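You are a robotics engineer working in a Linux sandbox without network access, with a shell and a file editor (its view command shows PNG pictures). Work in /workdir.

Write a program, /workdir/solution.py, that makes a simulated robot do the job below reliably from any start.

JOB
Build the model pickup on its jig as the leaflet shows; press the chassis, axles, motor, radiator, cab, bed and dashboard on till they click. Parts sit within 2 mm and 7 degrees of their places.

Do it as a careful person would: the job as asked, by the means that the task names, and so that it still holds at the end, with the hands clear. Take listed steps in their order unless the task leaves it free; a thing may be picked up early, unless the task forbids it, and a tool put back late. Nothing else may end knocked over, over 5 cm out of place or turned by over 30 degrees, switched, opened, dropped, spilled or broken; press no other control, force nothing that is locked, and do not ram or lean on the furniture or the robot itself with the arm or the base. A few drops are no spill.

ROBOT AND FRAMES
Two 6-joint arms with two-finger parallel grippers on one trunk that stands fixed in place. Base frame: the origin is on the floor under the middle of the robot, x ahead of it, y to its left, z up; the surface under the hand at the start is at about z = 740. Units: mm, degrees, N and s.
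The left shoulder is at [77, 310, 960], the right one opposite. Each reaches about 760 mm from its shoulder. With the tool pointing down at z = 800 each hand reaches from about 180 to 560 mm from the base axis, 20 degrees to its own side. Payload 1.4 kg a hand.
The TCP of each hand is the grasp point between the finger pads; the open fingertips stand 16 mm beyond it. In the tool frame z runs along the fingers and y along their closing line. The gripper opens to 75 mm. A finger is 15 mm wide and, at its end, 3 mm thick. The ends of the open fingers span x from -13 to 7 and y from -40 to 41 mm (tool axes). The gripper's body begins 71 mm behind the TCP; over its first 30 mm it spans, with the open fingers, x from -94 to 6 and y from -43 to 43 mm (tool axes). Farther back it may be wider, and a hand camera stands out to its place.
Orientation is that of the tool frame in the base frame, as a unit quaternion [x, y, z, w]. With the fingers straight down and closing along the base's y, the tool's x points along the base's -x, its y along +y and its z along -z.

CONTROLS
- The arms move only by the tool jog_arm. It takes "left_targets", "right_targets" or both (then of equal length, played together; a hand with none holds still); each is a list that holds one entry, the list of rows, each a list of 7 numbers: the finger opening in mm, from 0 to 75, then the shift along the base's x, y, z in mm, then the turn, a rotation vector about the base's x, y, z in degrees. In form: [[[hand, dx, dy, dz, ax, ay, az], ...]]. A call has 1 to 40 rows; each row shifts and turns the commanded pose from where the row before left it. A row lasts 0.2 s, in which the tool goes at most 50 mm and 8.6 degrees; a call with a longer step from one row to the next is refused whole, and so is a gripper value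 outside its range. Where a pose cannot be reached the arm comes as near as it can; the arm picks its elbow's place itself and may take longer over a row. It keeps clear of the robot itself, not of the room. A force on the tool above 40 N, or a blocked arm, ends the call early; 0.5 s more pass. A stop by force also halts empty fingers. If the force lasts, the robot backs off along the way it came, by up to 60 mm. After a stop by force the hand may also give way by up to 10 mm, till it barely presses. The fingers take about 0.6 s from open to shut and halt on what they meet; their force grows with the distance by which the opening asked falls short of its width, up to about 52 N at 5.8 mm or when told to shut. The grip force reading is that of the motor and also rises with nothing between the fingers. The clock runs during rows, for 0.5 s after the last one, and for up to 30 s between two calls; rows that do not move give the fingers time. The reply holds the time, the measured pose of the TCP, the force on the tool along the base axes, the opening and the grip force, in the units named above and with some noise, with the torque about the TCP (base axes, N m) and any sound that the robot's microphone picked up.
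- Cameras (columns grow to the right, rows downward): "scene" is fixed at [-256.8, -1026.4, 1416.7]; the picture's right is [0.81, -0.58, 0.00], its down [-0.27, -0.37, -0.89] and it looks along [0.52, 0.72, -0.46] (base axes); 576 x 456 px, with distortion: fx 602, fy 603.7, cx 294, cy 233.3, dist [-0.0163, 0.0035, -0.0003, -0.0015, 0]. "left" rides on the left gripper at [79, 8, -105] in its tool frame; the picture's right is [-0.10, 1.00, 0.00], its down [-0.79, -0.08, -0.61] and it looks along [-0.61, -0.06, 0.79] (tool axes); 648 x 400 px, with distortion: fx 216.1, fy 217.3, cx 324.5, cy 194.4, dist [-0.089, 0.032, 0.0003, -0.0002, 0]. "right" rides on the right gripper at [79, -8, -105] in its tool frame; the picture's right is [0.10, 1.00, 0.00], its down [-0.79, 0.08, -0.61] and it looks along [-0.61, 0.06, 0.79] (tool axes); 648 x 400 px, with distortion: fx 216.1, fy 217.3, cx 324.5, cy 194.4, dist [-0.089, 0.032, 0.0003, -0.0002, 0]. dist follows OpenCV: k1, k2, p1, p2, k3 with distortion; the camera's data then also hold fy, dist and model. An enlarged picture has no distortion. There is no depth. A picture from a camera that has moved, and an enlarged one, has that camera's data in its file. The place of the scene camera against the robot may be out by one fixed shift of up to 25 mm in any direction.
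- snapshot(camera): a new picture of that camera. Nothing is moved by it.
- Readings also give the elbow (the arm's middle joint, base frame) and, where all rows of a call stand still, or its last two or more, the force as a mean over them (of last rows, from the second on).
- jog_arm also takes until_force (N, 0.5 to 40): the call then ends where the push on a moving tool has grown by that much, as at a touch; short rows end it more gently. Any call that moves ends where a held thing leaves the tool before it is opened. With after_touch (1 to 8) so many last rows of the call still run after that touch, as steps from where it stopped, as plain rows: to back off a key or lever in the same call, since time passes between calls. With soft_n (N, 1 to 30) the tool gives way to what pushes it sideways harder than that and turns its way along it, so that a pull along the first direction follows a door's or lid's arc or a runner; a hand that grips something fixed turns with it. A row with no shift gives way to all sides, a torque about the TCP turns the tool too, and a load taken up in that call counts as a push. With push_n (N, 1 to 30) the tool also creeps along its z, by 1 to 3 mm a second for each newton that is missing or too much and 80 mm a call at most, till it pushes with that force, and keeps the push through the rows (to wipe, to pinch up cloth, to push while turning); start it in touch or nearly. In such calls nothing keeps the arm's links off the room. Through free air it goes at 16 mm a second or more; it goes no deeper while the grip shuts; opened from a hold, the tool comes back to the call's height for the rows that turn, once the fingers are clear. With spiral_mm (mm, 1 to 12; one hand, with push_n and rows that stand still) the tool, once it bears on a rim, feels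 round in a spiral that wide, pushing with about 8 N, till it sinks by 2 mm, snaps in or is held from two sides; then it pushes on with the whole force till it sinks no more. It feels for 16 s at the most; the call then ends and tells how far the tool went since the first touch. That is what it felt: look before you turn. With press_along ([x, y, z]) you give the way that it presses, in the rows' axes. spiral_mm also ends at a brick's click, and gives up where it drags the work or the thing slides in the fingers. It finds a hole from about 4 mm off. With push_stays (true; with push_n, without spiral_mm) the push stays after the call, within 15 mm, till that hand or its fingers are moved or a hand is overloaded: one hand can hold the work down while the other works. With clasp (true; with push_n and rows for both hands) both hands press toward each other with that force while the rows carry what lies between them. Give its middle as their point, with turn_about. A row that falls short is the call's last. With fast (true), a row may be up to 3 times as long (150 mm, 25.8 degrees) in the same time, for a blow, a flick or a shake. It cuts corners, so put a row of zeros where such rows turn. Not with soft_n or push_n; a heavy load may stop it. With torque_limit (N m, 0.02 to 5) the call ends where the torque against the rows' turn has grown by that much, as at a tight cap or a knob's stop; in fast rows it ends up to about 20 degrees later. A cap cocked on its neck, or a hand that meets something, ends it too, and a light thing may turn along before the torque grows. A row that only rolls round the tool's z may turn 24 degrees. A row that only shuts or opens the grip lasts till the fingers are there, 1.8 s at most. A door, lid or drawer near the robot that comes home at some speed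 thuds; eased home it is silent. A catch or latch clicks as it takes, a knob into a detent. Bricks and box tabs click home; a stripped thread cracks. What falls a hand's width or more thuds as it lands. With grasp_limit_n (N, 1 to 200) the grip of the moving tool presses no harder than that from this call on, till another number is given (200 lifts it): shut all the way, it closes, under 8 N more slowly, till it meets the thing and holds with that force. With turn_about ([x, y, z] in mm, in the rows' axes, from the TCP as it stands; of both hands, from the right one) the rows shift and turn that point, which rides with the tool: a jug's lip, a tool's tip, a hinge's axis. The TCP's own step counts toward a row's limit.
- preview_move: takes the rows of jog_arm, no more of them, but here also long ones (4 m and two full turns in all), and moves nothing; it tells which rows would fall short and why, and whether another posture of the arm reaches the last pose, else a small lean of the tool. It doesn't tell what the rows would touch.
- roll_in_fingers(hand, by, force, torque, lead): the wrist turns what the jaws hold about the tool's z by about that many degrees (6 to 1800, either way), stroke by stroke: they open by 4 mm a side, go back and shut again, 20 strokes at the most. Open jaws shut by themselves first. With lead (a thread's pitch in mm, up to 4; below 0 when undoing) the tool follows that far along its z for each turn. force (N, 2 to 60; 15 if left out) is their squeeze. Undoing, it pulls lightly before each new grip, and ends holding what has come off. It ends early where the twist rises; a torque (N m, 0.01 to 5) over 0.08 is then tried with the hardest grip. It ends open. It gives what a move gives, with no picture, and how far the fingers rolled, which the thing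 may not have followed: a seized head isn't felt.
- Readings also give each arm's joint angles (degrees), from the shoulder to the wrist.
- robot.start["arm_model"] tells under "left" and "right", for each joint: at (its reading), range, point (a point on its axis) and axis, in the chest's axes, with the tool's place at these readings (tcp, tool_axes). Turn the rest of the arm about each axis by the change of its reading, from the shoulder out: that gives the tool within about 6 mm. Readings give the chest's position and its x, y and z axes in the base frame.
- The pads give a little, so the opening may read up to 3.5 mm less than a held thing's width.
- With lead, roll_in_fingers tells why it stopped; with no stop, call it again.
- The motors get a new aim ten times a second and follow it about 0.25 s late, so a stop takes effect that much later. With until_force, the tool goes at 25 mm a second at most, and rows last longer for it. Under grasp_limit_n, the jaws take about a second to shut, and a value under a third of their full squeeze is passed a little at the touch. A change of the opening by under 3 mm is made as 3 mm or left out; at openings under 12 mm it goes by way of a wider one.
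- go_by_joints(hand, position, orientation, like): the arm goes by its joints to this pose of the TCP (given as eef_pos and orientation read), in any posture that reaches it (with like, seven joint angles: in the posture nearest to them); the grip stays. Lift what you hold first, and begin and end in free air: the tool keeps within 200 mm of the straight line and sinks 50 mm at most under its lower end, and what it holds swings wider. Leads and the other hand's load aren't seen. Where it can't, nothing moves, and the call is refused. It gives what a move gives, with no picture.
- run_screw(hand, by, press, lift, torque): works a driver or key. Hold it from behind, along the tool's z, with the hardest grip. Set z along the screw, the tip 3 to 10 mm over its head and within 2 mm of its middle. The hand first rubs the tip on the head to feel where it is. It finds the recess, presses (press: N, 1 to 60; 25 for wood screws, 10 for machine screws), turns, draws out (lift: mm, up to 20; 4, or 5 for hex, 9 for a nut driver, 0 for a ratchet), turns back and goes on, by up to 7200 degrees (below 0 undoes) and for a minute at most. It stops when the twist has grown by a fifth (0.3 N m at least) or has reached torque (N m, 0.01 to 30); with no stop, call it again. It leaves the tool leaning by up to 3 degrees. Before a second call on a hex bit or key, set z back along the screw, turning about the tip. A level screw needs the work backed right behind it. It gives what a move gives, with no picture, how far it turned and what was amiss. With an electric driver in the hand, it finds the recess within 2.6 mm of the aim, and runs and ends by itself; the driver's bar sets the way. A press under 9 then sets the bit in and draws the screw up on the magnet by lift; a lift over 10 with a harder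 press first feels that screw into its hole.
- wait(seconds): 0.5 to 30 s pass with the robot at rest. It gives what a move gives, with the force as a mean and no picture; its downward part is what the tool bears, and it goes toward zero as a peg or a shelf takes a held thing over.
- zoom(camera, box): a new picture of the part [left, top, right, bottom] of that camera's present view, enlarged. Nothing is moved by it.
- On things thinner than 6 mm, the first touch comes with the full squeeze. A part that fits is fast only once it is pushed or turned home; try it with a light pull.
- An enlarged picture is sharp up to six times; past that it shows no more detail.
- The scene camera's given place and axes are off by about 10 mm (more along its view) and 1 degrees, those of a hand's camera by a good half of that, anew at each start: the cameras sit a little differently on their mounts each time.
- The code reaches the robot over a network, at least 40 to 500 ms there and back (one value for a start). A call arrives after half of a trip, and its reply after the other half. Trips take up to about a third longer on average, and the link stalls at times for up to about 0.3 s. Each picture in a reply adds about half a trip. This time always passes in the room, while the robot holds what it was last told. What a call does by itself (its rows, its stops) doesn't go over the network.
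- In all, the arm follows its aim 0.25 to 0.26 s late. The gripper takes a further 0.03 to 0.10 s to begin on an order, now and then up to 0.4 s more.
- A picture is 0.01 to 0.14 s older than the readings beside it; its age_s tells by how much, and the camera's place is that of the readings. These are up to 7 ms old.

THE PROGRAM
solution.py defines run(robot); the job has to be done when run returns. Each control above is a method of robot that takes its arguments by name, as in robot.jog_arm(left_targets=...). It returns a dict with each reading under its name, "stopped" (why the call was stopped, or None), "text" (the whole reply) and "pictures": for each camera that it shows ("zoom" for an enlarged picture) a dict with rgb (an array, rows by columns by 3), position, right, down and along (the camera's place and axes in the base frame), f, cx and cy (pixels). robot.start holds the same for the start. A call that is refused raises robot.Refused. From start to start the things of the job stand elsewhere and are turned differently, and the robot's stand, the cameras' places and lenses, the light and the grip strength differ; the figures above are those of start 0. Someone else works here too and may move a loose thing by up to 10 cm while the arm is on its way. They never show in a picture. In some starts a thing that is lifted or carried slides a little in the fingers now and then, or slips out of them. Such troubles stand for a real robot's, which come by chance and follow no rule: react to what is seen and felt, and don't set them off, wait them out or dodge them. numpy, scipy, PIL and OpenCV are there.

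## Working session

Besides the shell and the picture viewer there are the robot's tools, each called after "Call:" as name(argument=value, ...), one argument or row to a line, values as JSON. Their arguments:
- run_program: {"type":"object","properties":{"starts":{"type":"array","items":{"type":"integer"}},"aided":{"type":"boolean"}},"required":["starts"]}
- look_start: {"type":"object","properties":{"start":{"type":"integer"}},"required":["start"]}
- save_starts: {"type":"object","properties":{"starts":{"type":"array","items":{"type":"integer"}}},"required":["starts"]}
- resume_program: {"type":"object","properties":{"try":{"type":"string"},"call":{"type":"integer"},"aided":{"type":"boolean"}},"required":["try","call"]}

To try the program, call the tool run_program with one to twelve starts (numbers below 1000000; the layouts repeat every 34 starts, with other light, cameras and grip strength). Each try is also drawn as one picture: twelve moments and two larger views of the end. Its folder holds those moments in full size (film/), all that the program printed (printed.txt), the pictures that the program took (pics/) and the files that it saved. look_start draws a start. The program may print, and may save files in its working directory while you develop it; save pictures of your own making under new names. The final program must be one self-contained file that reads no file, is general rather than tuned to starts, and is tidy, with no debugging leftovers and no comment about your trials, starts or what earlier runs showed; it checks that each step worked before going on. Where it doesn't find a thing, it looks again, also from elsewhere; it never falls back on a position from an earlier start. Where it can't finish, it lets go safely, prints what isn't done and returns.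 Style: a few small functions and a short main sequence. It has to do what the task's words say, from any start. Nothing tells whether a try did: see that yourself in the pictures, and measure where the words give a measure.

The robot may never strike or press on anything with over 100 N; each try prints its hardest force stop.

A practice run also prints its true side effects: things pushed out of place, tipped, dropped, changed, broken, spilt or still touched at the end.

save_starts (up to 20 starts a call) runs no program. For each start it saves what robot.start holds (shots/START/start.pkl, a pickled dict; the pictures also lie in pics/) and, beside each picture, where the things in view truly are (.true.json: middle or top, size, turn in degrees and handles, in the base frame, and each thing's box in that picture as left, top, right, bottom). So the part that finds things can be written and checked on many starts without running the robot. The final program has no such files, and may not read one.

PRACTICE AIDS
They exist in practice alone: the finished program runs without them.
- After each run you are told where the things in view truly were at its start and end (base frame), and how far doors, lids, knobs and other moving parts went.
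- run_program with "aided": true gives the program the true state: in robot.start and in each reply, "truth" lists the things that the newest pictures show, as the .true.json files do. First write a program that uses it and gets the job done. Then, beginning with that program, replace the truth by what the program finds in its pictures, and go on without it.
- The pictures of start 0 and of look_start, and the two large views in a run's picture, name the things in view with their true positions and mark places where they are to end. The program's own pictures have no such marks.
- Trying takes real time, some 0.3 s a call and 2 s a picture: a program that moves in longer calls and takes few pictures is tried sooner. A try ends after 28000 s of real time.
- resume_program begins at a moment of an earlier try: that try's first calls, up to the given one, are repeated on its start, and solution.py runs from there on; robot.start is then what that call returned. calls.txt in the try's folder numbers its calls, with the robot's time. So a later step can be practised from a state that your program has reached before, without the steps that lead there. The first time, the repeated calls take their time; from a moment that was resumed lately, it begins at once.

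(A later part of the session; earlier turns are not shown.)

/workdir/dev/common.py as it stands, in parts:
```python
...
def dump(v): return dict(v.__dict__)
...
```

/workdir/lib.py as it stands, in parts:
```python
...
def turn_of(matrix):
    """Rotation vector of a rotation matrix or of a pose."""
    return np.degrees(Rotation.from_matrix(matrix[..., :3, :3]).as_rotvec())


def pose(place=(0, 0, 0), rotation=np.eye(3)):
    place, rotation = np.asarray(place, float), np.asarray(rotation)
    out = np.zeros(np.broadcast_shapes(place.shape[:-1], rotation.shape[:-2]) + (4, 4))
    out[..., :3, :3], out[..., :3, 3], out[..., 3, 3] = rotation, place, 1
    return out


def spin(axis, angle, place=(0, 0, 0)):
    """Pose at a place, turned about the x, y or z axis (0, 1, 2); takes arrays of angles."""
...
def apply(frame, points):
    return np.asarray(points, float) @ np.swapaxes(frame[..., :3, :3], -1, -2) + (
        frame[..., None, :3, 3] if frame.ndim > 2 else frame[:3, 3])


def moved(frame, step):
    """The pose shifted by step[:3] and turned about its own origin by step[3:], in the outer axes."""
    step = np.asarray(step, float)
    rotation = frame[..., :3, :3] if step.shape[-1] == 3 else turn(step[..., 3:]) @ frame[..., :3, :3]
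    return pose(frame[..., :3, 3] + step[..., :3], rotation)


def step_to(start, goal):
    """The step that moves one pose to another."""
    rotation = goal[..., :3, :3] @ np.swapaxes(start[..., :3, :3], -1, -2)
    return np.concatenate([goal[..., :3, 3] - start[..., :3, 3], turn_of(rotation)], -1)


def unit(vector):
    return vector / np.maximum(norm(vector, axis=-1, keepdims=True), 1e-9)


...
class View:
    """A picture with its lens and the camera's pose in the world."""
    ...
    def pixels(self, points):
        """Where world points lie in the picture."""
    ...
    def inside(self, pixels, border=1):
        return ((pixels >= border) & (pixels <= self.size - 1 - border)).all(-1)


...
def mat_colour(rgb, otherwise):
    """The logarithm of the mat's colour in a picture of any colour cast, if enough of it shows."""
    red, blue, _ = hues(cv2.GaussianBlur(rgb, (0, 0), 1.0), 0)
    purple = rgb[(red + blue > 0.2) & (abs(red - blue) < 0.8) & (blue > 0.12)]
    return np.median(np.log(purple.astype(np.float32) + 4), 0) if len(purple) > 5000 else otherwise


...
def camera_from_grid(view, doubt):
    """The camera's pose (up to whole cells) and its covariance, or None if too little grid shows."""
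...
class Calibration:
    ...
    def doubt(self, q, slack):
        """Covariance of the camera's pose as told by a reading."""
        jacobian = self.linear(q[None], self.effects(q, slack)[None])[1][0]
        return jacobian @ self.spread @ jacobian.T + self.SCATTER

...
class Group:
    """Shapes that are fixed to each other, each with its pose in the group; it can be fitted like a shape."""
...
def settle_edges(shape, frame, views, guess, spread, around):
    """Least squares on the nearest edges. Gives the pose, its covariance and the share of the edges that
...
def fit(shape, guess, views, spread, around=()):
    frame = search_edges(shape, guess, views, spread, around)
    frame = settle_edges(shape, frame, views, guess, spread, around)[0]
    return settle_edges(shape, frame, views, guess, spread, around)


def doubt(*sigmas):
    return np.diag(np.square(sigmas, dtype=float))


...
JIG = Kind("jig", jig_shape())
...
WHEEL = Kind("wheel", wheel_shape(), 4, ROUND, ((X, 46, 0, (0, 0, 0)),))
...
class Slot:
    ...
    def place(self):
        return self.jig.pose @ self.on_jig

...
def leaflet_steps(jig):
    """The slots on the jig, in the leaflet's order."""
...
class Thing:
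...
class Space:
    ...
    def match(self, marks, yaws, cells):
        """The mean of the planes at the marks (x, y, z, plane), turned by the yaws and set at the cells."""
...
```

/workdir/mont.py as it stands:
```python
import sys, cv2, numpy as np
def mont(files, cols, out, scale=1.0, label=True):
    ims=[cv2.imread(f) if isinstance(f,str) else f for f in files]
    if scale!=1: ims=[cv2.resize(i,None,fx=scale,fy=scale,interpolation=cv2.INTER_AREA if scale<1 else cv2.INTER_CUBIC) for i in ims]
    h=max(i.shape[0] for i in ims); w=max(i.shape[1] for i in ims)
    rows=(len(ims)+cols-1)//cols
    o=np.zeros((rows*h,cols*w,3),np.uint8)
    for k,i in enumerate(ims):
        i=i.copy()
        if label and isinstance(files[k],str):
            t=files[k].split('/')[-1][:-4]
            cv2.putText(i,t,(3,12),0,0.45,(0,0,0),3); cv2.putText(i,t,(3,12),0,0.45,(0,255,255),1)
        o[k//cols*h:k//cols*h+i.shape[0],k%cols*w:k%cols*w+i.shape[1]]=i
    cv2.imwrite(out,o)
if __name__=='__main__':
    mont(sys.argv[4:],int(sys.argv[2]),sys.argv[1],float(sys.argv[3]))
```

```bash
cd /workdir; ls runs/063_start118/pics | grep zoom.png | sort -n | tail -48 | tr '\n' ' '; python mont.py m.png 8 0.25 $(ls runs/063_start118/pics | grep zoom.png | sort -n | tail -48 | sed 's#^#runs/063_start118/pics/#'); cat runs/063_start118/pics/$(ls runs/063_start118/pics | grep zoom.json | sort -n | tail -1)
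```

```text
1708_zoom.png 1717_zoom.png 1725_zoom.png 1729_zoom.png 1736_zoom.png 1745_zoom.png 1759_zoom.png 1767_zoom.png 1775_zoom.png 1783_zoom.png 1788_zoom.png 1795_zoom.png 1799_zoom.png 1800_zoom.png 1817_zoom.png 1827_zoom.png 1828_zoom.png 1832_zoom.png 1840_zoom.png 1848_zoom.png 1855_zoom.png 1856_zoom.png 1865_zoom.png 1868_zoom.png 1871_zoom.png 1873_zoom.png 1874_zoom.png 1877_zoom.png 1880_zoom.png 1883_zoom.png 1885_zoom.png 1886_zoom.png 1888_zoom.png 1889_zoom.png 1898_zoom.png 1906_zoom.png 1914_zoom.png 1919_zoom.png 1922_zoom.png 1930_zoom.png 1937_zoom.png 1938_zoom.png 1947_zoom.png 1955_zoom.png 1963_zoom.png 1967_zoom.png 1975_zoom.png 1978_zoom.png {"position": [286.1, -90.4, 920.7], "right": [0.6069, 0.6385, 0.4731], "down": [0.0933, -0.6485, 0.7555], "along": [0.7893, -0.4144, -0.4532], "f": 1062.7, "cx": 354.6, "cy": 715.2, "age_s": 0.035}
```

View /workdir/m.png

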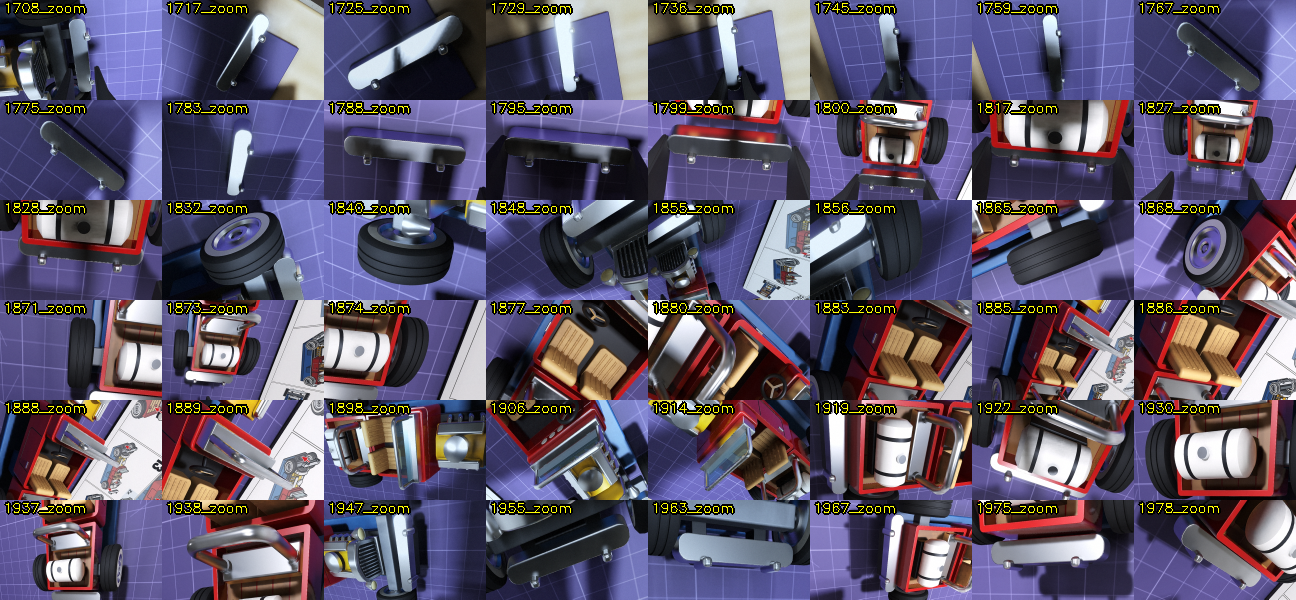

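```bash
cd /workdir; cat src/06_fitting.py
```

```text
# ---------------------------------------------------------------- fitting shapes to pictures

GOOD, FAIR, POOR = 0.58, 0.45, 0.4


@lru_cache(8)
def tones(view):
    """The picture on a scale on which an edge is about as strong in a shadow as in the light."""
    return np.log(cv2.GaussianBlur(view.rgb.astype(np.float32), (0, 0), 0.8) + 25)


def unhidden(points, eye, around):
    """Which world points are not hidden from an eye by the (shape, pose) pairs around."""
    seen = np.ones(len(points), bool)
    for shape, frame in around:
        back, tried = inv(frame), np.flatnonzero(seen)
        seen[tried] = ~shape.hides(apply(back, points[tried]), apply(back, eye))
    return seen


def in_sight(view, points, around):
    seen = view.inside(view.pixels(points), 3)
    seen[seen] = unhidden(points[seen], view.camera[:3, 3], [*around, *view.hand])
    return seen


class Group:
    """Shapes that are fixed to each other, each with its pose in the group; it can be fitted like a shape."""

    def __init__(self, members):
        self.members = members
        self.outline = np.vstack([apply(frame, shape.outline) for shape, frame in members])
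        self.middle = (self.outline.min(0) + self.outline.max(0)) / 2
        self.radius = norm(self.outline - self.middle, axis=1).max()

    def seen_edges(self, eye):
        found = []
        for k, (shape, frame) in enumerate(self.members):
            edges = shape.seen_edges(apply(inv(frame), eye))
            edges = np.c_[apply(frame, edges[:, :3]), edges[:, 3], edges[:, 4:7] @ frame[:3, :3].T]
            found.append(edges[unhidden(edges[:, :3], eye, self.members[:k] + self.members[k + 1:])])
        return np.vstack(found)


def edge_profiles(shape, frame, view, around, reach, step, most):
    """For the shape's edge points in a view: their weights, how a step of its pose moves them across their
    edges, and how clear an edge the picture has at each offset across them (offsets in mm at the shape)."""
    edges = shape.seen_edges(apply(inv(frame), view.camera[:3, 3]))
    edges = edges[view.inside(view.pixels(apply(frame, edges[:, :3])))]
    edges = edges[::len(edges) // most + 1]
    points = apply(frame, edges[:, :3])
    seen = in_sight(view, points, around)
    edges, points = edges[seen], points[seen]
    if len(points) < 3:
        return np.zeros(0), np.zeros((0, 6)), np.zeros((0, 2 * round(reach / step) + 1), np.float32)
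    along, ways = edges[:, 4:7] @ frame[:3, :3].T, unit(points - view.camera[:3, 3])
    across = unit(np.cross(along, ways))
    pixels = view.pixels(points)
    per_across, per_along = view.pixels(points + across) - pixels, view.pixels(points + np.cross(ways, across)) - pixels
    scale = np.median(norm(per_across, axis=1))
    offsets = np.arange(-round(reach / step) - 1, round(reach / step) + 2) * step
    image = tones(view) if step * scale < 1.5 else cv2.GaussianBlur(tones(view), (0, 0), 0.5 * step * scale)
    line = pixels[:, None] + per_across[:, None] * offsets[:, None]
    lanes = [sample(image, line + per_along[:, None] * k * max(0.5, 1.5 / scale)) for k in (-1, 0, 1)]
    slope = norm(sum(lane[:, 2:] - lane[:, :-2] for lane in lanes), axis=2) / 6 * max(1, 1 / (step * scale))
    wobble = norm((lanes[0] - lanes[2])[:, 1:-1], axis=2) / 3
    floor = cv2.blur(slope, (2 * round(max(0.8, 5 / scale) / step) + 1, 1))
    clear = np.maximum(slope - 0.8 * floor - 0.5 * wobble, 0) * view.inside(line[:, 1:-1])
    weight = np.minimum(edges[:, 3], 1.5) * norm(np.cross(along, ways), axis=1)
    lever = points - apply(frame, shape.middle)
    return weight, np.c_[across, np.radians(np.cross(lever, across))], clear / (clear + 0.04)


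def gather_profiles(shape, frame, views, around, reach, step, most):
    return map(np.concatenate, zip(*(edge_profiles(shape, frame, view, around, reach, step, most) for view in views)))


def stepped(shape, frame, step):
    """The pose after a step about the shape's middle."""
    return moved(frame @ pose(shape.middle), step) @ pose(-shape.middle)


def search_edges(shape, frame, views, spread, around):
    """The pose within the spread (a covariance) at which the shape's edges best meet those of the pictures."""
    sigma = np.sqrt(np.diag(spread))
    reach = min(2.5 * np.hypot(sigma[:3].max(), np.radians(sigma[3:].max()) * shape.radius), 12) + 0.5
    step = max(reach / 30, 0.15)
    weight, jacobian, clear = gather_profiles(shape, frame, views, around, reach, step, 500 // len(views) + 60)
    if len(weight) < 10:
        return frame
    rng, root = np.random.default_rng(0), np.linalg.cholesky(spread)
    start = np.arange(len(weight)) * (clear.shape[1] + 2)
    best = np.zeros((1, 6))
    for width, count in ((1, 1500), (0.35, 700), (0.15, 500), (0.06, 400)):
        blurred = cv2.GaussianBlur(cv2.dilate(clear, np.ones((1, 2 * round(width * reach / step / 14) + 1))), (0, 0),
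                                   0.5 + width * reach / step / 20, sigmaY=1e-3)
        table = np.pad(blurred - blurred.mean(1, keepdims=True), ((0, 0), (1, 1))).ravel()
        tries = np.r_[best, best[rng.integers(len(best), size=count)] + width * rng.normal(size=(count, 6))]
        offsets = np.rint((tries @ (jacobian @ root / step).T).clip(-clear.shape[1] // 2, clear.shape[1] // 2 + 1)).astype(int)
        score = table[offsets + start + clear.shape[1] // 2 + 1] @ weight / weight.sum() - 0.002 * (tries ** 2).sum(1)
        best = tries[np.argsort(-score)[:12]]
    return stepped(shape, frame, root @ best[0])


def settle_edges(shape, frame, views, guess, spread, around):
    """Least squares on the nearest edges. Gives the pose, its covariance and the share of the edges that
    were found, which is not a number if too few of them are in sight."""
    scale = max(view.focal[0] / norm(view.camera[:3, 3] - frame[:3, 3]) for view in views)
    step, prior = max(0.1, 0.5 / scale), np.linalg.inv(spread)
    weight, jacobian, clear = gather_profiles(shape, frame, views, around, 14 * step, step, 500)
    if weight.sum() < 25:
        return frame, spread, np.nan
    offsets, change = np.arange(-14, 15) * step, np.zeros(6)
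    off_guess = step_to(guess @ pose(shape.middle), frame @ pose(shape.middle))
    for width in np.array([5, 5, 4, 4, 3, 3, 2.5, 2.5, 2.5, 2.5]) * step:
        near = clear ** 2 * np.exp(-0.5 * ((offsets - (jacobian @ change)[:, None]) / width) ** 2)
        found, trust = near @ offsets / (near.sum(1) + 1e-9), weight * near.max(1) / (4 * step) ** 2
        information = jacobian.T @ (jacobian * trust[:, None]) + prior
        change = np.linalg.solve(information, jacobian.T @ (trust * found) - prior @ off_guess)
    return stepped(shape, frame, change), np.linalg.inv(information), weight @ np.sqrt(near.max(1)) / weight.sum()


def fit(shape, guess, views, spread, around=()):
    frame = search_edges(shape, guess, views, spread, around)
    frame = settle_edges(shape, frame, views, guess, spread, around)[0]
    return settle_edges(shape, frame, views, guess, spread, around)


def doubt(*sigmas):
    return np.diag(np.square(sigmas, dtype=float))
```

```bash
cd /workdir; cat src/02_views.py
```

```text
# ---------------------------------------------------------------- pictures and the mat's grid

MAT_DEPTH, MAT_HALF_WIDTH, MAT_THICKNESS, MAT_HEIGHT, GRID, TABLE_RIM = 540, 360, 6, 746, 20, 28


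class View:
    """A picture with its lens and the camera's pose in the world."""

    def __init__(self, picture, camera):
        self.rgb, self.camera = picture["rgb"], camera
        self.focal = np.array([picture["f"], picture.get("fy", picture["f"])])
        self.centre = np.array([picture["cx"], picture["cy"]])
        self.dist = np.array(picture.get("dist", np.zeros(5)), float)
        self.size = np.array(self.rgb.shape[1::-1])
        self.sure, self.hand, self.mat = False, [], None

    @property
    def lens(self):
        return np.array([[self.focal[0], 0, self.centre[0]], [0, self.focal[1], self.centre[1]], [0, 0, 1]])

    def straightened(self):
        """The view without the lens's distortion, with a mask of what the hand leaves to be seen."""
        view = View({"rgb": cv2.undistort(self.rgb, self.lens, self.dist), "f": self.focal[0], "fy": self.focal[1],
                     "cx": self.centre[0], "cy": self.centre[1]}, self.camera)
        view.mat, view.shown = self.mat, np.ones(self.rgb.shape[:2], np.uint8)
        for shape, frame in self.hand:
            for solid in shape.solids:
                corners = apply(frame, solid.corners)
                if (apply(inv(self.camera), corners)[:, 2] > 5).all():
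                    cv2.fillConvexPoly(view.shown, cv2.convexHull(view.pixels(corners).astype(np.int32)), 0)
        return view

    def pixels(self, points):
        """Where world points lie in the picture."""
        local = (points - self.camera[:3, 3]) @ self.camera[:3, :3]
        flat = local[..., :2] / np.maximum(local[..., 2:], 1e-3)
        if self.dist.any():
            k1, k2, p1, p2, k3 = self.dist
            x, y = flat[..., 0], flat[..., 1]
            r = np.minimum(x * x + y * y, 6)
            flat = flat * (1 + r * (k1 + r * (k2 + r * k3)))[..., None] + np.stack(
                [2 * p1 * x * y + p2 * (r + 2 * x * x), p1 * (r + 2 * y * y) + 2 * p2 * x * y], -1)
        return flat * self.focal + self.centre

    def rays(self, pixels):
        """Directions of pixels in the camera's axes."""
        flat = cv2.undistortPointsIter(np.array(pixels, float).reshape(-1, 1, 2), self.lens, self.dist, None, None,
                                       (cv2.TERM_CRITERIA_COUNT, 12, 0))[:, 0]
        return np.c_[flat, np.ones(len(flat))]

    def inside(self, pixels, border=1):
        return ((pixels >= border) & (pixels <= self.size - 1 - border)).all(-1)


def sample(image, pixels):
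    """The image's values at pixels given as an array of rows by columns by 2."""
    return cv2.remap(image, pixels.astype(np.float32), None, cv2.INTER_LINEAR, borderMode=cv2.BORDER_REPLICATE)


def hues(rgb, mat):
    """The logarithms of red / green, blue / green and green, each less that of the mat's colour."""
    red, green, blue = np.moveaxis(np.log(rgb.astype(np.float32) + 4) - mat, -1, 0)
    return red - green, blue - green, green


def mat_colour(rgb, otherwise):
    """The logarithm of the mat's colour in a picture of any colour cast, if enough of it shows."""
    red, blue, _ = hues(cv2.GaussianBlur(rgb, (0, 0), 1.0), 0)
    purple = rgb[(red + blue > 0.2) & (abs(red - blue) < 0.8) & (blue > 0.12)]
    return np.median(np.log(purple.astype(np.float32) + 4), 0) if len(purple) > 5000 else otherwise


def is_purple(view):
    red, blue, _ = hues(cv2.GaussianBlur(view.rgb, (0, 0), 1.0), view.mat)
    return (blue > -0.21) & (red > -0.19) & (blue - red > -0.24)


def grid_points(view):
    """Points on the thin bright lines of the mat, strongest first, and the lines' directions."""
    grey = np.log(cv2.GaussianBlur(view.rgb.astype(np.float32) @ np.float32([0.35, 0.5, 0.15]), (0, 0), 1.1) + 10)
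    gx, gy = cv2.Sobel(grey, -1, 1, 0, ksize=1) / 2, cv2.Sobel(grey, -1, 0, 1, ksize=1) / 2
    xx, yy = cv2.Sobel(grey, -1, 2, 0, ksize=1), cv2.Sobel(grey, -1, 0, 2, ksize=1)
    xy = cv2.Sobel(gx, -1, 0, 1, ksize=1) / 2
    ridge = np.maximum(np.hypot((xx - yy) / 2, xy) - (xx + yy) / 2, 0)
    on_mat = cv2.erode(is_purple(view).astype(np.uint8), np.ones((5, 5), np.uint8)) > 0
    y, x = np.nonzero(on_mat & (ridge > 0.004))
    angle = np.arctan2(*(cv2.GaussianBlur(-m * ridge, (0, 0), 1.5)[y, x] for m in (2 * xy, xx - yy))) / 2
    across = np.c_[np.cos(angle), np.sin(angle)]
    offset = across * ((gx[y, x] * across[:, 0] + gy[y, x] * across[:, 1]) / ridge[y, x])[:, None]
    keep = np.flatnonzero(abs(offset).max(1, initial=0) < 0.55)
    keep = keep[np.argsort(-ridge[y, x][keep])[:4000]]
    return (np.c_[x, y] + offset)[keep], across[keep, ::-1] * [-1, 1]


def on_mat_plane(camera, rays):
    ways = rays @ camera[:3, :3].T
    depth = -camera[2, 3] / np.minimum(ways[:, 2], -1e-3)
    return camera[:3, 3] + ways * depth[:, None], ways, depth


def lines_of_patch(points, axis, middle):
    """For a small patch of roughly placed grid points: the line of each, and whether it lies on it."""
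    warps = np.outer(np.exp(1j * np.radians(np.arange(-8, 9, 2))), np.arange(0.86, 1.15, 0.035)).ravel()
    warped = ((points[:, :2] - middle[:2]) @ [1, 1j])[:, None] * warps
    cells = np.zeros(len(points))
    for k, values in enumerate((warped.real, warped.imag)):
        values = values[axis == k] / GRID
        phases = np.exp(2j * np.pi * values).mean(0)
        best = abs(phases).argmax()
        cells[axis == k] = values[:, best] - np.angle(phases[best]) / (2 * np.pi) + np.round(middle[k] / GRID)
    return np.round(cells) * GRID, abs(cells - np.round(cells)) < 0.15


def grow_grid_fit(view, rays, axis, lines, used, doubt):
    """Fits the camera's pose to a patch of the grid, then to ever more of it."""
    camera, rows = view.camera, np.arange(len(rays))
    prior = 30 * np.diag(1 / np.r_[30, 30, doubt[0], [doubt[1]] * 3] ** 2)
    width, spread = 2.0, None
    for round_ in range(14):
        points, ways, depth = on_mat_plane(camera, rays)
        slope = np.eye(3)[axis]
        slope[:, 2] = -ways[rows, axis] / ways[:, 2]
        jacobian = np.c_[slope, np.radians(np.cross(points - camera[:3, 3], slope))]
        noise = 0.5 * depth / view.focal[0] * norm(slope, axis=1)
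        if round_ > 1:
            lines = np.round(points[rows, axis] / GRID) * GRID
            unsure = 6 * np.sqrt(((jacobian @ spread) * jacobian).sum(1))
            used, width = unsure < 3, np.hypot(unsure, 1.5 * noise)
        error = points[rows, axis] - lines
        weight = used / (noise * (1 + (error / width) ** 2)) ** 2
        spread = np.linalg.inv(jacobian.T @ (jacobian * weight[:, None]) + prior)
        camera = moved(camera, -spread @ (jacobian.T @ (weight * error) + prior @ step_to(view.camera, camera)))
    return np.mean(abs(error) < np.minimum(2 * noise + 0.3, 2)), camera, 9 * spread


def camera_from_grid(view, doubt):
    """The camera's pose (up to whole cells) and its covariance, or None if too little grid shows."""
    pixels, along = grid_points(view)
    if len(pixels) < 200:
        return None
    rays = view.rays(pixels)
    points, ways, depth = on_mat_plane(view.camera, rays)
    run = abs(on_mat_plane(view.camera, view.rays(pixels + along))[0] - points)[:, :2]
    keep = (run.min(1) < 0.4 * run.max(1)) & (depth < 600) & (unit(ways)[:, 2] < -0.3)
    rays, points, axis = rays[keep], points[keep], run[keep].argmin(1)
    if len(rays) < 150:
        return None
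    near = norm(points - view.camera[:3, 3], axis=1) ** -3
    best = (0.0, None, None)
    for middle in points[np.random.default_rng(0).choice(len(points), 8, p=near / near.sum())]:
        patch = norm(points - middle, axis=1) < 50
        if np.bincount(axis[patch], minlength=2).min() >= 30 and best[0] < 0.8:
            lines, used = np.zeros(len(rays)), patch.copy()
            lines[patch], used[patch] = lines_of_patch(points[patch], axis[patch], middle)
            best = max(best, grow_grid_fit(view, rays, axis, lines, used, doubt), key=lambda fit: fit[0])
    if best[0] < 0.6:
        return None
    camera = best[1]
    camera[:2, 3] -= np.round((camera[:2, 3] - view.camera[:2, 3]) / GRID) * GRID
    return camera, best[2]


def cells_off(view):
    """By how many mm (whole cells) the mat's outline lies off its place in this view, or None. Wood's colour
    speaks only against the mat's near half, as the far one is hidden by what stands on it."""
    reach = 14
    xs = np.arange(-reach * GRID, MAT_DEPTH + reach * GRID, GRID) + GRID / 2
    ys = np.arange(-MAT_HALF_WIDTH - reach * GRID, MAT_HALF_WIDTH + reach * GRID, GRID) + GRID / 2
    pixels = view.pixels(np.stack(np.meshgrid(xs, ys, 0.0, indexing="ij"), -1)[:, :, 0])
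    red, blue, green = hues(sample(view.rgb, pixels), view.mat)
    purple = sample(is_purple(view).astype(np.float32), pixels) > 0.5
    wood = (red - blue > 0.4) & (blue < -0.44) & (green > -0.55)
    whole, near = np.ones((2, MAT_DEPTH // GRID, 2 * MAT_HALF_WIDTH // GRID), np.float32)
    near[len(near) // 2:] = 0
    score = sum(cv2.matchTemplate(np.float32(votes * view.inside(pixels)), outline, cv2.TM_CCORR)
                for votes, outline in ((purple, whole), (-1 * wood, near)))
    second, first = np.sort(score.ravel())[-2:]
    return (np.array(np.unravel_index(score.argmax(), score.shape)) - reach) * GRID if first - second > 2.5 else None
```

```bash
cd /workdir; grep -n "def \|^class " src/05_arm.py | cut -c1-140; sed -n '/def look/,/def grip/p' src/05_arm.py | head -90
```

```text
11:class Mishap(Exception):
15:def turning(axes, levers):
20:class Calibration:
33:    def __init__(self, side):
39:    def update_frames(self):
44:    def jacobian(self, frames, point):
49:    def effects(self, q, slack):
58:    def tool(self, q, slack):
61:    def linear(self, q, effects):
70:    def doubt(self, q, slack):
75:    def learn(self, q, slack, camera, spread):
88:class Arm:
91:    def __init__(self, robot, name):
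100:    def forget(self):
104:    def call(self, control, **arguments):
112:    def note(self, reply):
120:    def remainder(self, q):
126:    def tool(self):
130:    def held(self):
134:    def hold(self, load, held):
137:    def release(self):
141:    def rough_joints(self, tools):
144:    def joints(self, tools):
151:    def exact_joints(self, tool):
156:    def margin(self, tools):
161:    def shapes(self):
165:    def raised(self, q, height, share):
173:    def play(self, aims):
189:    def anchor(self):
199:    def through(self, postures, rest=1, stride=40):
214:    def straight(self, goal, stride=15, rest=1):
223:    def lead(self):
228:    def held_up(self):
233:    def creep(self, goal, way, across, along):
246:    def pushing(self, q, force, point):
252:    def grip(self, opening):
256:    def look(self):
284:    def enlarge(self, view, pixels):
    def look(self):
        """A wide picture. The grid in it corrects the camera's pose and teaches the calibration."""
        for _ in range(3):
            picture = self.call("snapshot", camera=self.name)["pictures"][self.name]
            if norm(apply(self.reading, self.camera_as_told) - picture["position"]) < 0.9:
                break
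            self.call("wait", seconds=0.5)
        view = View(picture, self.tool @ self.calibration.mount)
        view.hand = [(jaws_shape(round(self.gap)), self.tool)]
        view.mat = self.mat = mat_colour(view.rgb, self.mat)
        doubt = np.sqrt(np.diag(self.calibration.doubt(self.q, self.slack)))
        fit = camera_from_grid(view, (2 * doubt[2], 2 * doubt[3:].max()))
        if fit is None:
            return view
        told, view.camera = view.camera, fit[0]
        shift = cells_off(view) if doubt[:2].max() > 3.5 else np.zeros(2)
        view.camera = told if shift is None else moved(view.camera, -np.r_[shift, 0])
        if shift is None or (abs(step_to(told, view.camera)) > 6 * np.hypot(doubt, np.sqrt(np.diag(fit[1])))).any():
            view.camera = told
            return view
        self.calibration.learn(self.q, self.slack, view.camera, fit[1])
        tool = self.calibration.tool(self.q, self.slack)
        told, scatter = tool @ self.calibration.mount, 4 * Calibration.SCATTER
        view.camera = moved(told, scatter @ np.linalg.solve(scatter + fit[1], step_to(told, view.camera)))
        self.last_sight = self.q, step_to(tool, view.camera @ inv(self.calibration.mount))
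        view.sure, view.hand = True, [(jaws_shape(round(self.gap)), self.tool)]
        return view

    def enlarge(self, view, pixels):
        """An enlarged picture that holds some pixels of the wide view that was just taken."""
        pixels = np.clip(pixels, 0, view.size)
        low, high = pixels.min(0), pixels.max(0)
        half = view.size / 2 * np.clip(((high - low) / view.size).max(), 1 / 6, 1)
        middle = np.clip((low + high) / 2, half, view.size - half)
        box = np.r_[middle - half, middle + half].round().astype(int).tolist()
        close = View(self.call("zoom", camera=self.name, box=box)["pictures"]["zoom"], view.camera)
        close.sure, close.hand, close.mat = view.sure, view.hand, view.mat
        return close
```

```bash
cd /workdir; export OMP_NUM_THREADS=1 OPENBLAS_NUM_THREADS=1; grep -h "^jig" runs/06[02]_start*/log.txt | head -8; sed -n '/^def examine/,/^def /p' src/09*.py src/10*.py | head -40; sed -n '/def move_truck/,/def /p' src/08_bench.py; sed -n '/^def wheel_shape/,/^def /p' src/04_parts.py;  sed -n '/^def axle_shape/,/^def /p' src/04_parts.py; cat runs/063_start118/pics/1831_*.json; ls runs/063_start118/pics | grep -E "^18[2-7].*png" | tr '\n' ' '
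```

```text
jig [215.2   0.1   0. ] [-0.  0. 90.]
jig [215.7   0.2   0. ] [ 0. -0. 90.]
jig [215.    0.1   0. ] [ 0.  0. 90.]
jig [215.1   0.2   0. ] [ 0.  0. 90.]
jig [215.1   0.1   0. ] [ 0. -0. 90.]
jig [215.6   0.    0. ] [-0. -0. 90.]
def examine(kind, guess, views, around, count=4):
    """The thing that fits the views best near a guess, with the quality of its fit."""
    shape, fits = kind.shape, []
    points = Thing(kind, guess).samples
    views = best_views(views, points[points[:, 2] < 120], count)
    for start, spread in ways_to_lie(kind, guess) if views else ():
        frame, _, support = fit(shape, start, views, spread, around)
        fits.append(Thing(kind, frame, np.nan_to_num(support) + 0.3 * (paint_support(shape, frame, views, around) - 0.6)))
    return max(fits, key=lambda thing: thing.quality, default=Thing(kind, guess))


def clash(first, second):
    def move_truck(self, frame):
        jig, *parts = self.truck
        for part in parts:
            part.pose = frame @ inv(jig.pose) @ part.pose
        jig.pose = frame

    def add(self, things):
def wheel_shape():
    tyre = [(-8, 19.5), (-6.6, 22), (-4.1, 23), (4.1, 23), (6.6, 22), (8, 19.5)]
    return Shape(lathe((0, 0, 0), Y, tyre, BLACK, 32), lathe((0, 0, 0), Y, [(-8.1, 18.5), (8.1, 18.5)], WHITE, 32),
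                 lathe((0, 0, 0), Y, [(-8.2, 14.1), (8.2, 14.1)], CHROME, 32))


def motor_shape():
def axle_shape():
    return Shape(box((-5.9, 5.9), (-33.7, 33.7), (0, 9.8), GREY),
                 *(lathe((0, 0, 5.2), way, [(33.7, 3), (48.1, 3), (50.1, 1.7)], CHROME) for way in (Y, -Y)))


def wheel_shape():
{"position": [291.6, 124.5, 935.0], "right": [0.3054, 0.9522, -0.0011], "down": [0.5705, -0.182, 0.8008], "along": [0.7623, -0.2453, -0.5989], "f": 216.1, "cx": 324.5, "cy": 194.4, "fy": 217.3, "dist": [-0.089, 0.032, 0.0003, -0.0002, 0], "model": "radial", "age_s": 0.032}1820_right.png 1822_right.png 1825_right.png 1827_zoom.png 1828_zoom.png 1831_left.png 1832_zoom.png 1834_left.png 1836_left.png 1838_left.png 183_left.png 1840_zoom.png 1842_left.png 1844_left.png 1846_left.png 1848_zoom.png 1849_left.png 1851_left.png 1853_left.png 1855_zoom.png 1856_zoom.png 1859_right.png 185_left.png 1861_right.png 1863_right.png 1865_zoom.png 1867_right.png 1868_zoom.png 1870_right.png 1871_zoom.png 1872_right.png 1873_zoom.png 1874_zoom.png 1876_right.png 1877_zoom.png 1879_right.png 187_zoom.png 
```

```bash
cd /workdir; export OMP_NUM_THREADS=1 OPENBLAS_NUM_THREADS=1; cat > dev/post.py <<'EOF'
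# offline: camera poses of the last pictures of a plain run; usage RUN jigx jigy first
import sys,json,glob,os,pickle
sys.path.insert(0,'/workdir');sys.path.insert(0,'/workdir/dev')
from lib import *
from PIL import Image
np.set_printoptions(precision=2,suppress=True,linewidth=200)
def pic(f):
    d=json.load(open(f[:-4]+'.json'));d['rgb']=np.array(Image.open(f).convert('RGB'));return d
def truck_at(frame):
    jig=Thing(JIG,frame);slots=leaflet_steps(jig);return jig,slots
def load(run,jx,jy,first):
    off=np.array([215.2-jx,-jy,-746]);files=sorted(glob.glob('/workdir/runs/%s/pics/*.png'%run),key=lambda f:int(os.path.basename(f).split('_')[0]))
    jig,slots=truck_at(pose((215.2,0,0))@spin(2,90));G=Group([(JIG.shape,pose())]+[(s.kind.shape,s.on_jig) for s in slots])
    out=[];wide=None;mat=None
    for f in files:
        n=int(os.path.basename(f).split('_')[0])
        if n<first or 'scene' in f: continue
        if 'zoom' not in f: wide=[f,None];continue
        if not wide: continue
        if wide[1] is None:
            p=pic(wide[0]);cam=pose(np.array(p['position'])+off,Rotation.from_matrix(np.array([p['right'],p['down'],p['along']]).T).as_matrix())
            v=View(p,cam);v.mat=mat=mat_colour(v.rgb,mat);r=camera_from_grid(v,(20,5))
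            if r is None: print(n,'no grid');wide=None;continue
            best=[]
            for dx in(-20,0,20):
                for dy in(-20,0,20):
                    v.camera=moved(r[0],np.array([dx,dy,0.]));best.append((np.nan_to_num(settle_edges(G,jig.pose,[v],jig.pose,doubt(.5,.5,.1,.1,.1,.1),())[2]),dx,dy))
            q,dx,dy=max(best);v.camera=moved(r[0],np.array([dx,dy,0.]));wide[1]=v;v.spread=r[1]
        z=View(pic(f),wide[1].camera);z.n=n;z.mat=mat;z.spread=wide[1].spread;out.append(z)
    return out
if __name__=='__main__':
    V=load(sys.argv[1],*map(float,sys.argv[2:4]),int(sys.argv[4]));pickle.dump(V,open('/tmp/post_%s.pkl'%sys.argv[1],'wb'))
    jig,slots=truck_at(pose((215.2,0,0))@spin(2,90));W=[s for s in slots if s.kind is WHEEL];rest=[s for s in slots if s.kind is not WHEEL]
    G=Group([(JIG.shape,pose())]+[(s.kind.shape,s.on_jig) for s in rest]);wh=[(WHEEL.shape,s.place) for s in W]
    fr,_,q=fit(G,jig.pose,V,doubt(1,1,.05,.02,.02,.5),wh);print('truck',fr[:3,3],turn_of(fr),q);jig.pose=fr
    ar=[(JIG.shape,fr)]+[(s.kind.shape,s.place) for s in rest]
    for k,s in enumerate(W):
        f,c,q=fit(WHEEL.shape,s.place,V,doubt(2.6,.6,.6,1.5,1.5,1.5),ar+[w for j,w in enumerate(wh) if j!=k]);print('wheel',k,s.place[:3,3],'all views proud %.2f'%((f[:3,3]-s.place[:3,3])@s.way),step_to(s.place,f),'q%.2f'%q)
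        for v in V:
            if v.inside(v.pixels(apply(s.place,WHEEL.shape.outline))).mean()>.6:
                f,c,q=fit(WHEEL.shape,s.place,[v],doubt(2.6,.6,.6,1.5,1.5,1.5),ar+[w for j,w in enumerate(wh) if j!=k])
                t=fit(G,fr,[v],doubt(1,1,.05,.02,.02,.5),wh)
                print('   ',v.n,'proud %.2f sd %.2f q%.2f'%((f[:3,3]-s.place[:3,3])@s.way,np.sqrt(c[0,0]),q),step_to(s.place,f),'truck here %.2f q%.2f'%(((t[0]@s.on_jig)[:3,3]-s.place[:3,3])@s.way,t[2]),'sight.way %.2f'%(unit(v.camera[:3,3]-s.place[:3,3])@s.way),'cam sd',np.sqrt(np.diag(v.spread))[:3])
EOF
time python dev/post.py 063_start118 403 10 1820
```

```text
truck [215.31  -0.04   0.19] [-0.04 -0.   90.07] 0.6297313331865436
wheel 0 [173.17  97.93  47.54] all views proud 1.62 [-1.62 -0.07 -0.11 -0.24 -0.12  0.81] q0.73
    1832 proud 1.63 sd 0.14 q0.84 [-1.63  0.14  0.11  0.06 -0.36  1.19] truck here 0.06 q0.56 sight.way 0.45 cam sd [0.18 0.14 0.11]
    1840 proud 1.70 sd 0.13 q0.82 [-1.7  -0.77 -0.29  0.08 -0.28  1.15] truck here 0.15 q0.57 sight.way -0.37 cam sd [0.19 0.16 0.15]
    1848 proud 1.22 sd 0.15 q0.84 [-1.22 -0.02 -0.03 -0.08 -0.31  1.33] truck here -0.13 q0.60 sight.way -0.37 cam sd [0.15 0.13 0.12]
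wheel 1 [257.17  98.03  47.58] all views proud 0.66 [ 0.66  0.52 -0.45 -0.19  0.41 -0.06] q0.70
    1855 proud 0.79 sd 0.14 q0.69 [ 0.79  0.16 -0.27  0.07  0.02 -0.34] truck here -0.03 q0.70 sight.way -0.15 cam sd [0.15 0.13 0.11]
    1856 proud 0.77 sd 0.09 q0.68 [ 0.77  0.18 -0.23  0.14  0.18 -0.18] truck here -0.03 q0.67 sight.way -0.15 cam sd [0.15 0.13 0.11]
    1947 proud 0.70 sd 0.23 q0.85 [ 0.7   0.56 -0.55 -0.08  0.13 -0.25] truck here -0.06 q0.73 sight.way -0.39 cam sd [0.2  0.16 0.15]
wheel 2 [173.38 -88.07  47.6 ] all views proud 0.06 [-0.06 -0.39 -0.66  0.5   0.17  0.11] q0.75
    1827 proud 0.03 sd 0.13 q0.84 [-0.03 -0.26 -0.23 -0.08 -0.29  0.41] truck here 0.12 q0.73 sight.way -0.24 cam sd [0.21 0.19 0.09]
    1865 proud 0.82 sd 0.12 q0.86 [-0.82 -0.54 -0.37  0.1  -0.14  0.23] truck here 0.81 q0.68 sight.way 0.02 cam sd [0.23 0.18 0.13]
    1868 proud 0.95 sd 0.19 q0.85 [-0.95  0.04  0.43 -0.07 -0.03  0.26] truck here -0.09 q0.74 sight.way 0.66 cam sd [0.2  0.13 0.16]
    1871 proud -0.03 sd 0.12 q0.85 [ 0.03 -0.56 -0.23  0.07  0.04  0.33] truck here -0.04 q0.77 sight.way 0.01 cam sd [0.16 0.18 0.07]
    1873 proud -0.01 sd 0.19 q0.85 [ 0.01 -0.48 -0.33 -0.01 -0.01  0.34] truck here -0.07 q0.78 sight.way 0.01 cam sd [0.16 0.18 0.07]
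    1914 proud -0.05 sd 0.55 q0.83 [ 0.05 -0.01 -0.    0.01  0.03  0.15] truck here 0.26 q0.70 sight.way -0.46 cam sd [0.25 0.2  0.18]
    1930 proud -0.35 sd 0.46 q0.86 [ 0.35 -0.8  -0.16 -0.14  0.45  0.45] truck here -0.19 q0.78 sight.way -0.56 cam sd [0.15 0.21 0.1 ]
    1937 proud -0.37 sd 0.54 q0.87 [ 0.37 -0.58 -0.31 -0.03 -0.08  0.05] truck here -0.16 q0.78 sight.way -0.56 cam sd [0.15 0.21 0.11]
wheel 3 [257.38 -87.97  47.64] all views proud 0.09 [ 0.09  0.07 -0.3   0.37 -0.23  0.2 ] q0.78
    1827 proud -0.13 sd 0.17 q0.82 [-0.13  0.13 -0.29 -0.03  0.14  0.15] truck here -0.12 q0.73 sight.way -0.26 cam sd [0.21 0.19 0.09]
    1855 proud -0.12 sd 0.20 q0.88 [-0.12  0.05 -0.06 -0.01 -0.35  0.63] truck here 0.18 q0.70 sight.way -0.07 cam sd [0.15 0.13 0.11]
    1868 proud 0.04 sd 2.60 qnan [ 0.04  0.02  0.28  0.48 -0.85  0.08] truck here 0.09 q0.74 sight.way -0.84 cam sd [0.2  0.13 0.16]
    1873 proud -0.07 sd 0.51 q0.84 [-0.07 -0.07 -0.15 -0.09 -0.06  0.16] truck here 0.07 q0.78 sight.way -0.46 cam sd [0.16 0.18 0.07]
    1874 proud 0.23 sd 0.42 q0.83 [ 0.23 -0.17 -0.27 -0.14 -0.58  0.15] truck here 0.03 q0.77 sight.way -0.46 cam sd [0.16 0.18 0.07]
    1898 proud 0.12 sd 0.37 q0.82 [ 0.12  0.62 -0.66  0.1  -0.07  0.12] truck here 0.03 q0.72 sight.way -0.28 cam sd [0.24 0.23 0.15]
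    1922 proud 0.06 sd 0.28 q0.81 [ 0.06  0.28 -0.08 -0.22 -0.13  0.21] truck here -0.02 q0.72 sight.way -0.33 cam sd [0.27 0.2  0.14]
    1937 proud 0.18 sd 0.09 q0.80 [ 0.18 -0.25 -0.26 -0.09 -0.45  0.37] truck here 0.16 q0.78 sight.way 0.19 cam sd [0.15 0.21 0.11]
    1967 proud -0.17 sd 0.39 q0.80 [-0.17  0.14 -0.04  0.02 -0.09  0.42] truck here -0.09 q0.74 sight.way -0.40 cam sd [0.22 0.17 0.13]
real	0m36.014s
user	0m34.335s
sys	0m0.405s
```

```bash
cd /workdir; export OMP_NUM_THREADS=1 OPENBLAS_NUM_THREADS=1; cat > dev/wh.py <<'EOF'
import sys,re,glob,os
for f in sorted(sum((glob.glob('/workdir/runs/%s*/log.txt'%a) for a in sys.argv[1:]),[])):
    d=os.path.dirname(f);names={int(n.split('_')[0]):n for n in os.listdir(d+'/o') if n.endswith('pkl')};out=[];rev=False
    for l in open(f):
        m=re.match(r'\s+fit (\d+) (height_in|push_home) q(\S+) \[(.*?)\]',l)
        if m and 'wheel' in names.get(int(m[1]),''): out.append('%s%s'%('h' if m[2]=='height_in' else 'p',m[4].split()[0]))
        m=re.match(r'\s+inspect (\d+) wheel (\w+) q\S+ \[(.*?)\].*\[(.*?)\]',l)
        if m and abs(float(m[3].split()[2])-47.5)<3: out.append('i%s@%s'%(m[4].split()[0],('N' if float(m[3].split()[0])<215 else 'F')+('f' if float(m[3].split()[1])>0 else 'r')))
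        if 'PUSH IN' in l: out.append('PUSH')
        if l.startswith('REVIEW call'): out.append('|| ')
        if l.startswith('STEP') and 'wheel' in l: out.append('S'+l.split()[1])
        if 'MISHAP' in l and 'push_in' in l: out.append('MISHAP')
    print(os.path.basename(d),' '.join(out))
EOF
python dev/wh.py 059 060 061 062; grep -h -A8 "PUSH IN" runs/062_start59/log.txt | grep -E "push |PUSH" | cut -c1-200
```

```text
059_start26 S3 p-1. h-0.9 S4 p-0.5 h-0.1 S5 p-0.6 h-0.6 S6 p-1.6 h0.9 ||  i-1.@Nf h0.1 i-0.4@Nr h0.5 i0.1@Fr
059_start27 S3 p-1.2 p-0.9 h-0.9 S4 p-0.1 h-0.1 S5 p-0.2 h-0.2 S6 p-0.1 h-0.1 ||  i-2.1@Nf h0.5 i-0.5@Nr i0.7@Fr S3 PUSH p-1. h-0.9 h-0.6 h0.7 i-1.6@Nr i-0.5@Fr S5 PUSH p-0.4 h-0.7 i-0.6@Nf h-0.3 i-0.8@Nr i0.3@Fr
059_start28 S3 p-0.4 h-0.8 S4 p-0.7 h-0.4 S5 p-0.3 h-0.5 S6 p0.2 h0.1
059_start29 S3 p-1. h-0.8 S4 p-0.6 h-0.3 S5 p-0.4 h-0.6 S6 p-0.4 h-0.4 ||  i-0.8@Nf i0.6@Ff i-0.8@Nr i0.3@Fr
059_start30 S3 p-0.3 h-0.6 S4 p0.4 h0.3 S5 p-0.5 h-0.4 S6 p0.6 h0.5 ||  i-1.2@Nf h0.3 i0.6@Nr i0.9@Fr
059_start31 S3 p-0.8 h-0.7 S4 p-0.5 h-0.4 S5 p-0.7 h-0.7 S6 p-0. h0. ||  i-0.2@Nf h0.1 i-1.@Nr i0.2@Fr
060_start28 
061_start26 
062_start32 S3 p-0.5 h-0.2 S4 p-0.2 h-0.3 S5 p-0.5 h-0.7 S6 p0.6 h0.5 ||  i-1.3@Nf h0.2 i-1.1@Nr h0.7
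062_start33 S3 p-1.1 p-0.8 h-0.7 S4 p-0.4 h-0.4 S5 p-0.8 h-0.7 S6 p-0.5 h-0.2 ||  i-1.9@Nf h2.9 i2.8@Ff i-0.1@Nr h0.7 S3 PUSH p-0.7 h-0.6 S4 PUSH p-0.5 h-0.2 h-0.1 h-0. i0.4@Nr h0.7
062_start54 S3 p-0.7 h-0.8 S4 p-0.2 h-0.2 S5 p-1.4 p-0.7 h-0.6 S6 p0.3 h0.2 ||  i-0.6@Nf h1.2 i-0.8@Nr h0.4
062_start57 S3 p-0.8 h-0.8 S4 p-0.3 h-0.2 S5 p-0.7 h-0.7 S6 p0.2 h0.2 ||  i-5.8@Nf i7.9@Ff i-0.2@Nr i0.1@Fr S3 PUSH p-0.7 h-0.8 S4 PUSH p6.8 p5.2 p5.4 h5.7 i6.3@Ff PUSH p1.4 p1.2 p1. h2.3 i2.@Ff PUSH p0.3 h0.9 h0.2 h0.7 i-0.3@Nr i0.1@Fr
062_start59 S3 p-0.8 h-0.9 S4 p-0.3 h-0.1 S5 p-0.1 h-0. S6 p0.6 h0.5 ||  i-3.1@Nf h0.5 i-1.1@Nr i2.7@Fr S3 PUSH p-0.7 h-1. S6 PUSH p0.3 h0.7 i-0.6@Nf h0.3 i-1.4@Nr i0.8@Fr S5 PUSH p-0.3 h-0.7 i-0.6@Nf h0.3 i0.3@Nr h0.1
062_start60 S3 p-1.4 p-1.2 p-1.3 h-1. S4 p-0.4 h-0.2 S5 p-0.7 h-0.7 S6 p-1.5 h0.6 ||  i-0.6@Nf h0.4 i-0.8@Nr i-0.3@Fr
  PUSH IN left 0/20 (60, 60) 2s
    push push_home 1731 F2:0.8/2(0.2,0.4) F4:0.6/6(0.4,0.2) F0:0.9/3(-0.1,0.8) eased 0.9
  PUSH IN right -17/62 (60, 60) 17s
    push push_home 1754 F2:0.3/3(-0.2,-0.4) F4:-0.4/3(-0.0,-0.6) F0:-0.7/-5(-0.1,-0.8) eased -0.7
  PUSH IN right 0/30 (60, 60) 5s
    push push_home 1889 F2:1.0/5(0.1,0.7) F4:0.8/8(-0.4,1.0) F0:1.2/3(-0.1,0.3) eased 1.2
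```

```bash
cd /workdir; grep -n "built_in" src/*.py | cut -c1-170; sed -n '/^def plan_push_in/,/^def /p' src/11_planning.py; sed -n '/def through/,/def look/p' src/05_arm.py
```

```text
src/08_bench.py:10:    built_in: bool = False
src/08_bench.py:14:        return self.kind in PARTS and not self.built_in
src/08_bench.py:131:        return self.all_of(JIG) + [thing for thing in self.things if thing.built_in]
src/12_handling.py:71:        things = [thing for thing in bench.all_of(kind) if not thing.built_in]
src/12_handling.py:384:        slot.part, part.built_in = None, False
src/12_handling.py:473:    slot.part.pose, slot.part.built_in, slot.seen_proud = moved(slot.place, (0 if home else height) * slot.way), home, not home
def plan_push_in(bench, slot):
    """A move that takes hold of the wheel in a slot, by the outer part of its tread, and leaves it there."""
    wheel, outward = slot.part, 4 * slot.way
    stage = Stage(bench, WHEEL, bench.points(wheel), moved(wheel.pose, outward) @ ROUND[:, None] @ grips_of(WHEEL)[0], way=slot.way)
    cost, route = checked_route(grip_costs_now(bench, WHEEL), stage, stage)
    if cost == np.inf:
        raise Mishap("the fingers find no way to take it")
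    move = first_move(bench, wheel, route, True)
    source = moved(move.source, -outward)
    return replace(move, source=source, grip=inv(source) @ move.source @ move.grip)


def plan_put_back(bench, move):
    def through(self, postures, rest=1, stride=40):
        """Moves by the joints through the postures, in rows of at most the stride."""
        aims, start = [], joints_for(self.side, self.aim)
        for goal in postures:
            count = 1
            while True:
                path = links(self.side, np.linspace(start, goal, count + 1))[-1]
                steps = step_to(path[:-1], path[1:])
                need = max(norm(steps[:, :3], axis=1).max() / stride, norm(steps[:, 3:], axis=1).max() / 8.3)
                if need <= 1:
                    break
                count = max(count + 1, int(count * need))
            aims, start = aims + list(path[1:]), goal
        return self.play(aims + aims[-1:] * rest)

    def straight(self, goal, stride=15, rest=1):
        """Moves in a straight line to a pose. The aim stays as far ahead as it is, unless the hand is held up."""
        start = self.tool
        step = step_to(start, goal)
        count = int(norm(step[:3]) / 30) + 1
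        between = [self.joints(moved(start, step * k / count)) for k in range(1, count)]
        self.through(np.array([*between, self.exact_joints(goal)]) + self.lead * (not self.held_up), rest, stride)

    @property
    def lead(self):
        """How far the joints' aim is ahead of them, which is what their friction takes."""
        return joints_for(self.side, self.aim) - self.q

    @property
    def held_up(self):
        """Whether the hand lags farther behind its aim than friction and its own weight make it."""
        lag = step_to(self.aim, self.reading)[:3]
        return norm(np.maximum(lag, lag * (1, 1, 0.65))) > 16

    def creep(self, goal, way, across, along):
        """Goes on against the way to a pose nearby; while it misses by more than so much across and along
        the way, it backs up and comes again, unless something holds it up. Tells whether it got near."""
        run_up = self.joints(moved(goal, 10 * way)) - self.joints(goal)
        for gain, shares in ((1, (0.2, 0)), *[(0.6, (1, 0.6, 0.3, 0))] * 6):
            aim = joints_for(self.side, self.aim) + gain * (self.exact_joints(goal) - self.q)
            self.through([aim + share * run_up for share in shares], stride=6)
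            miss = step_to(self.tool, goal)[:3]
            held_up = miss @ way < -3 and step_to(self.aim, self.reading)[:3] @ way > 10
            if held_up or norm(np.cross(miss, way)) < across and abs(miss @ way) < along:
                break
        return norm(miss) < 4

    def pushing(self, q, force, point):
        """The aim at which the soft joints, held up in a posture, push with a force at a point."""
        frames = [self.calibration.base @ frame for frame in links(self.side, q)]
        torque = np.degrees(force @ self.calibration.jacobian(frames, point - self.calibration.base[:3, :3] @ self.calibration.shift)[:3])
        return q + np.degrees(torque / STIFFNESS)

    def grip(self, opening):
        self.opening = opening
        self.play([self.aim])

    def look(self):
```

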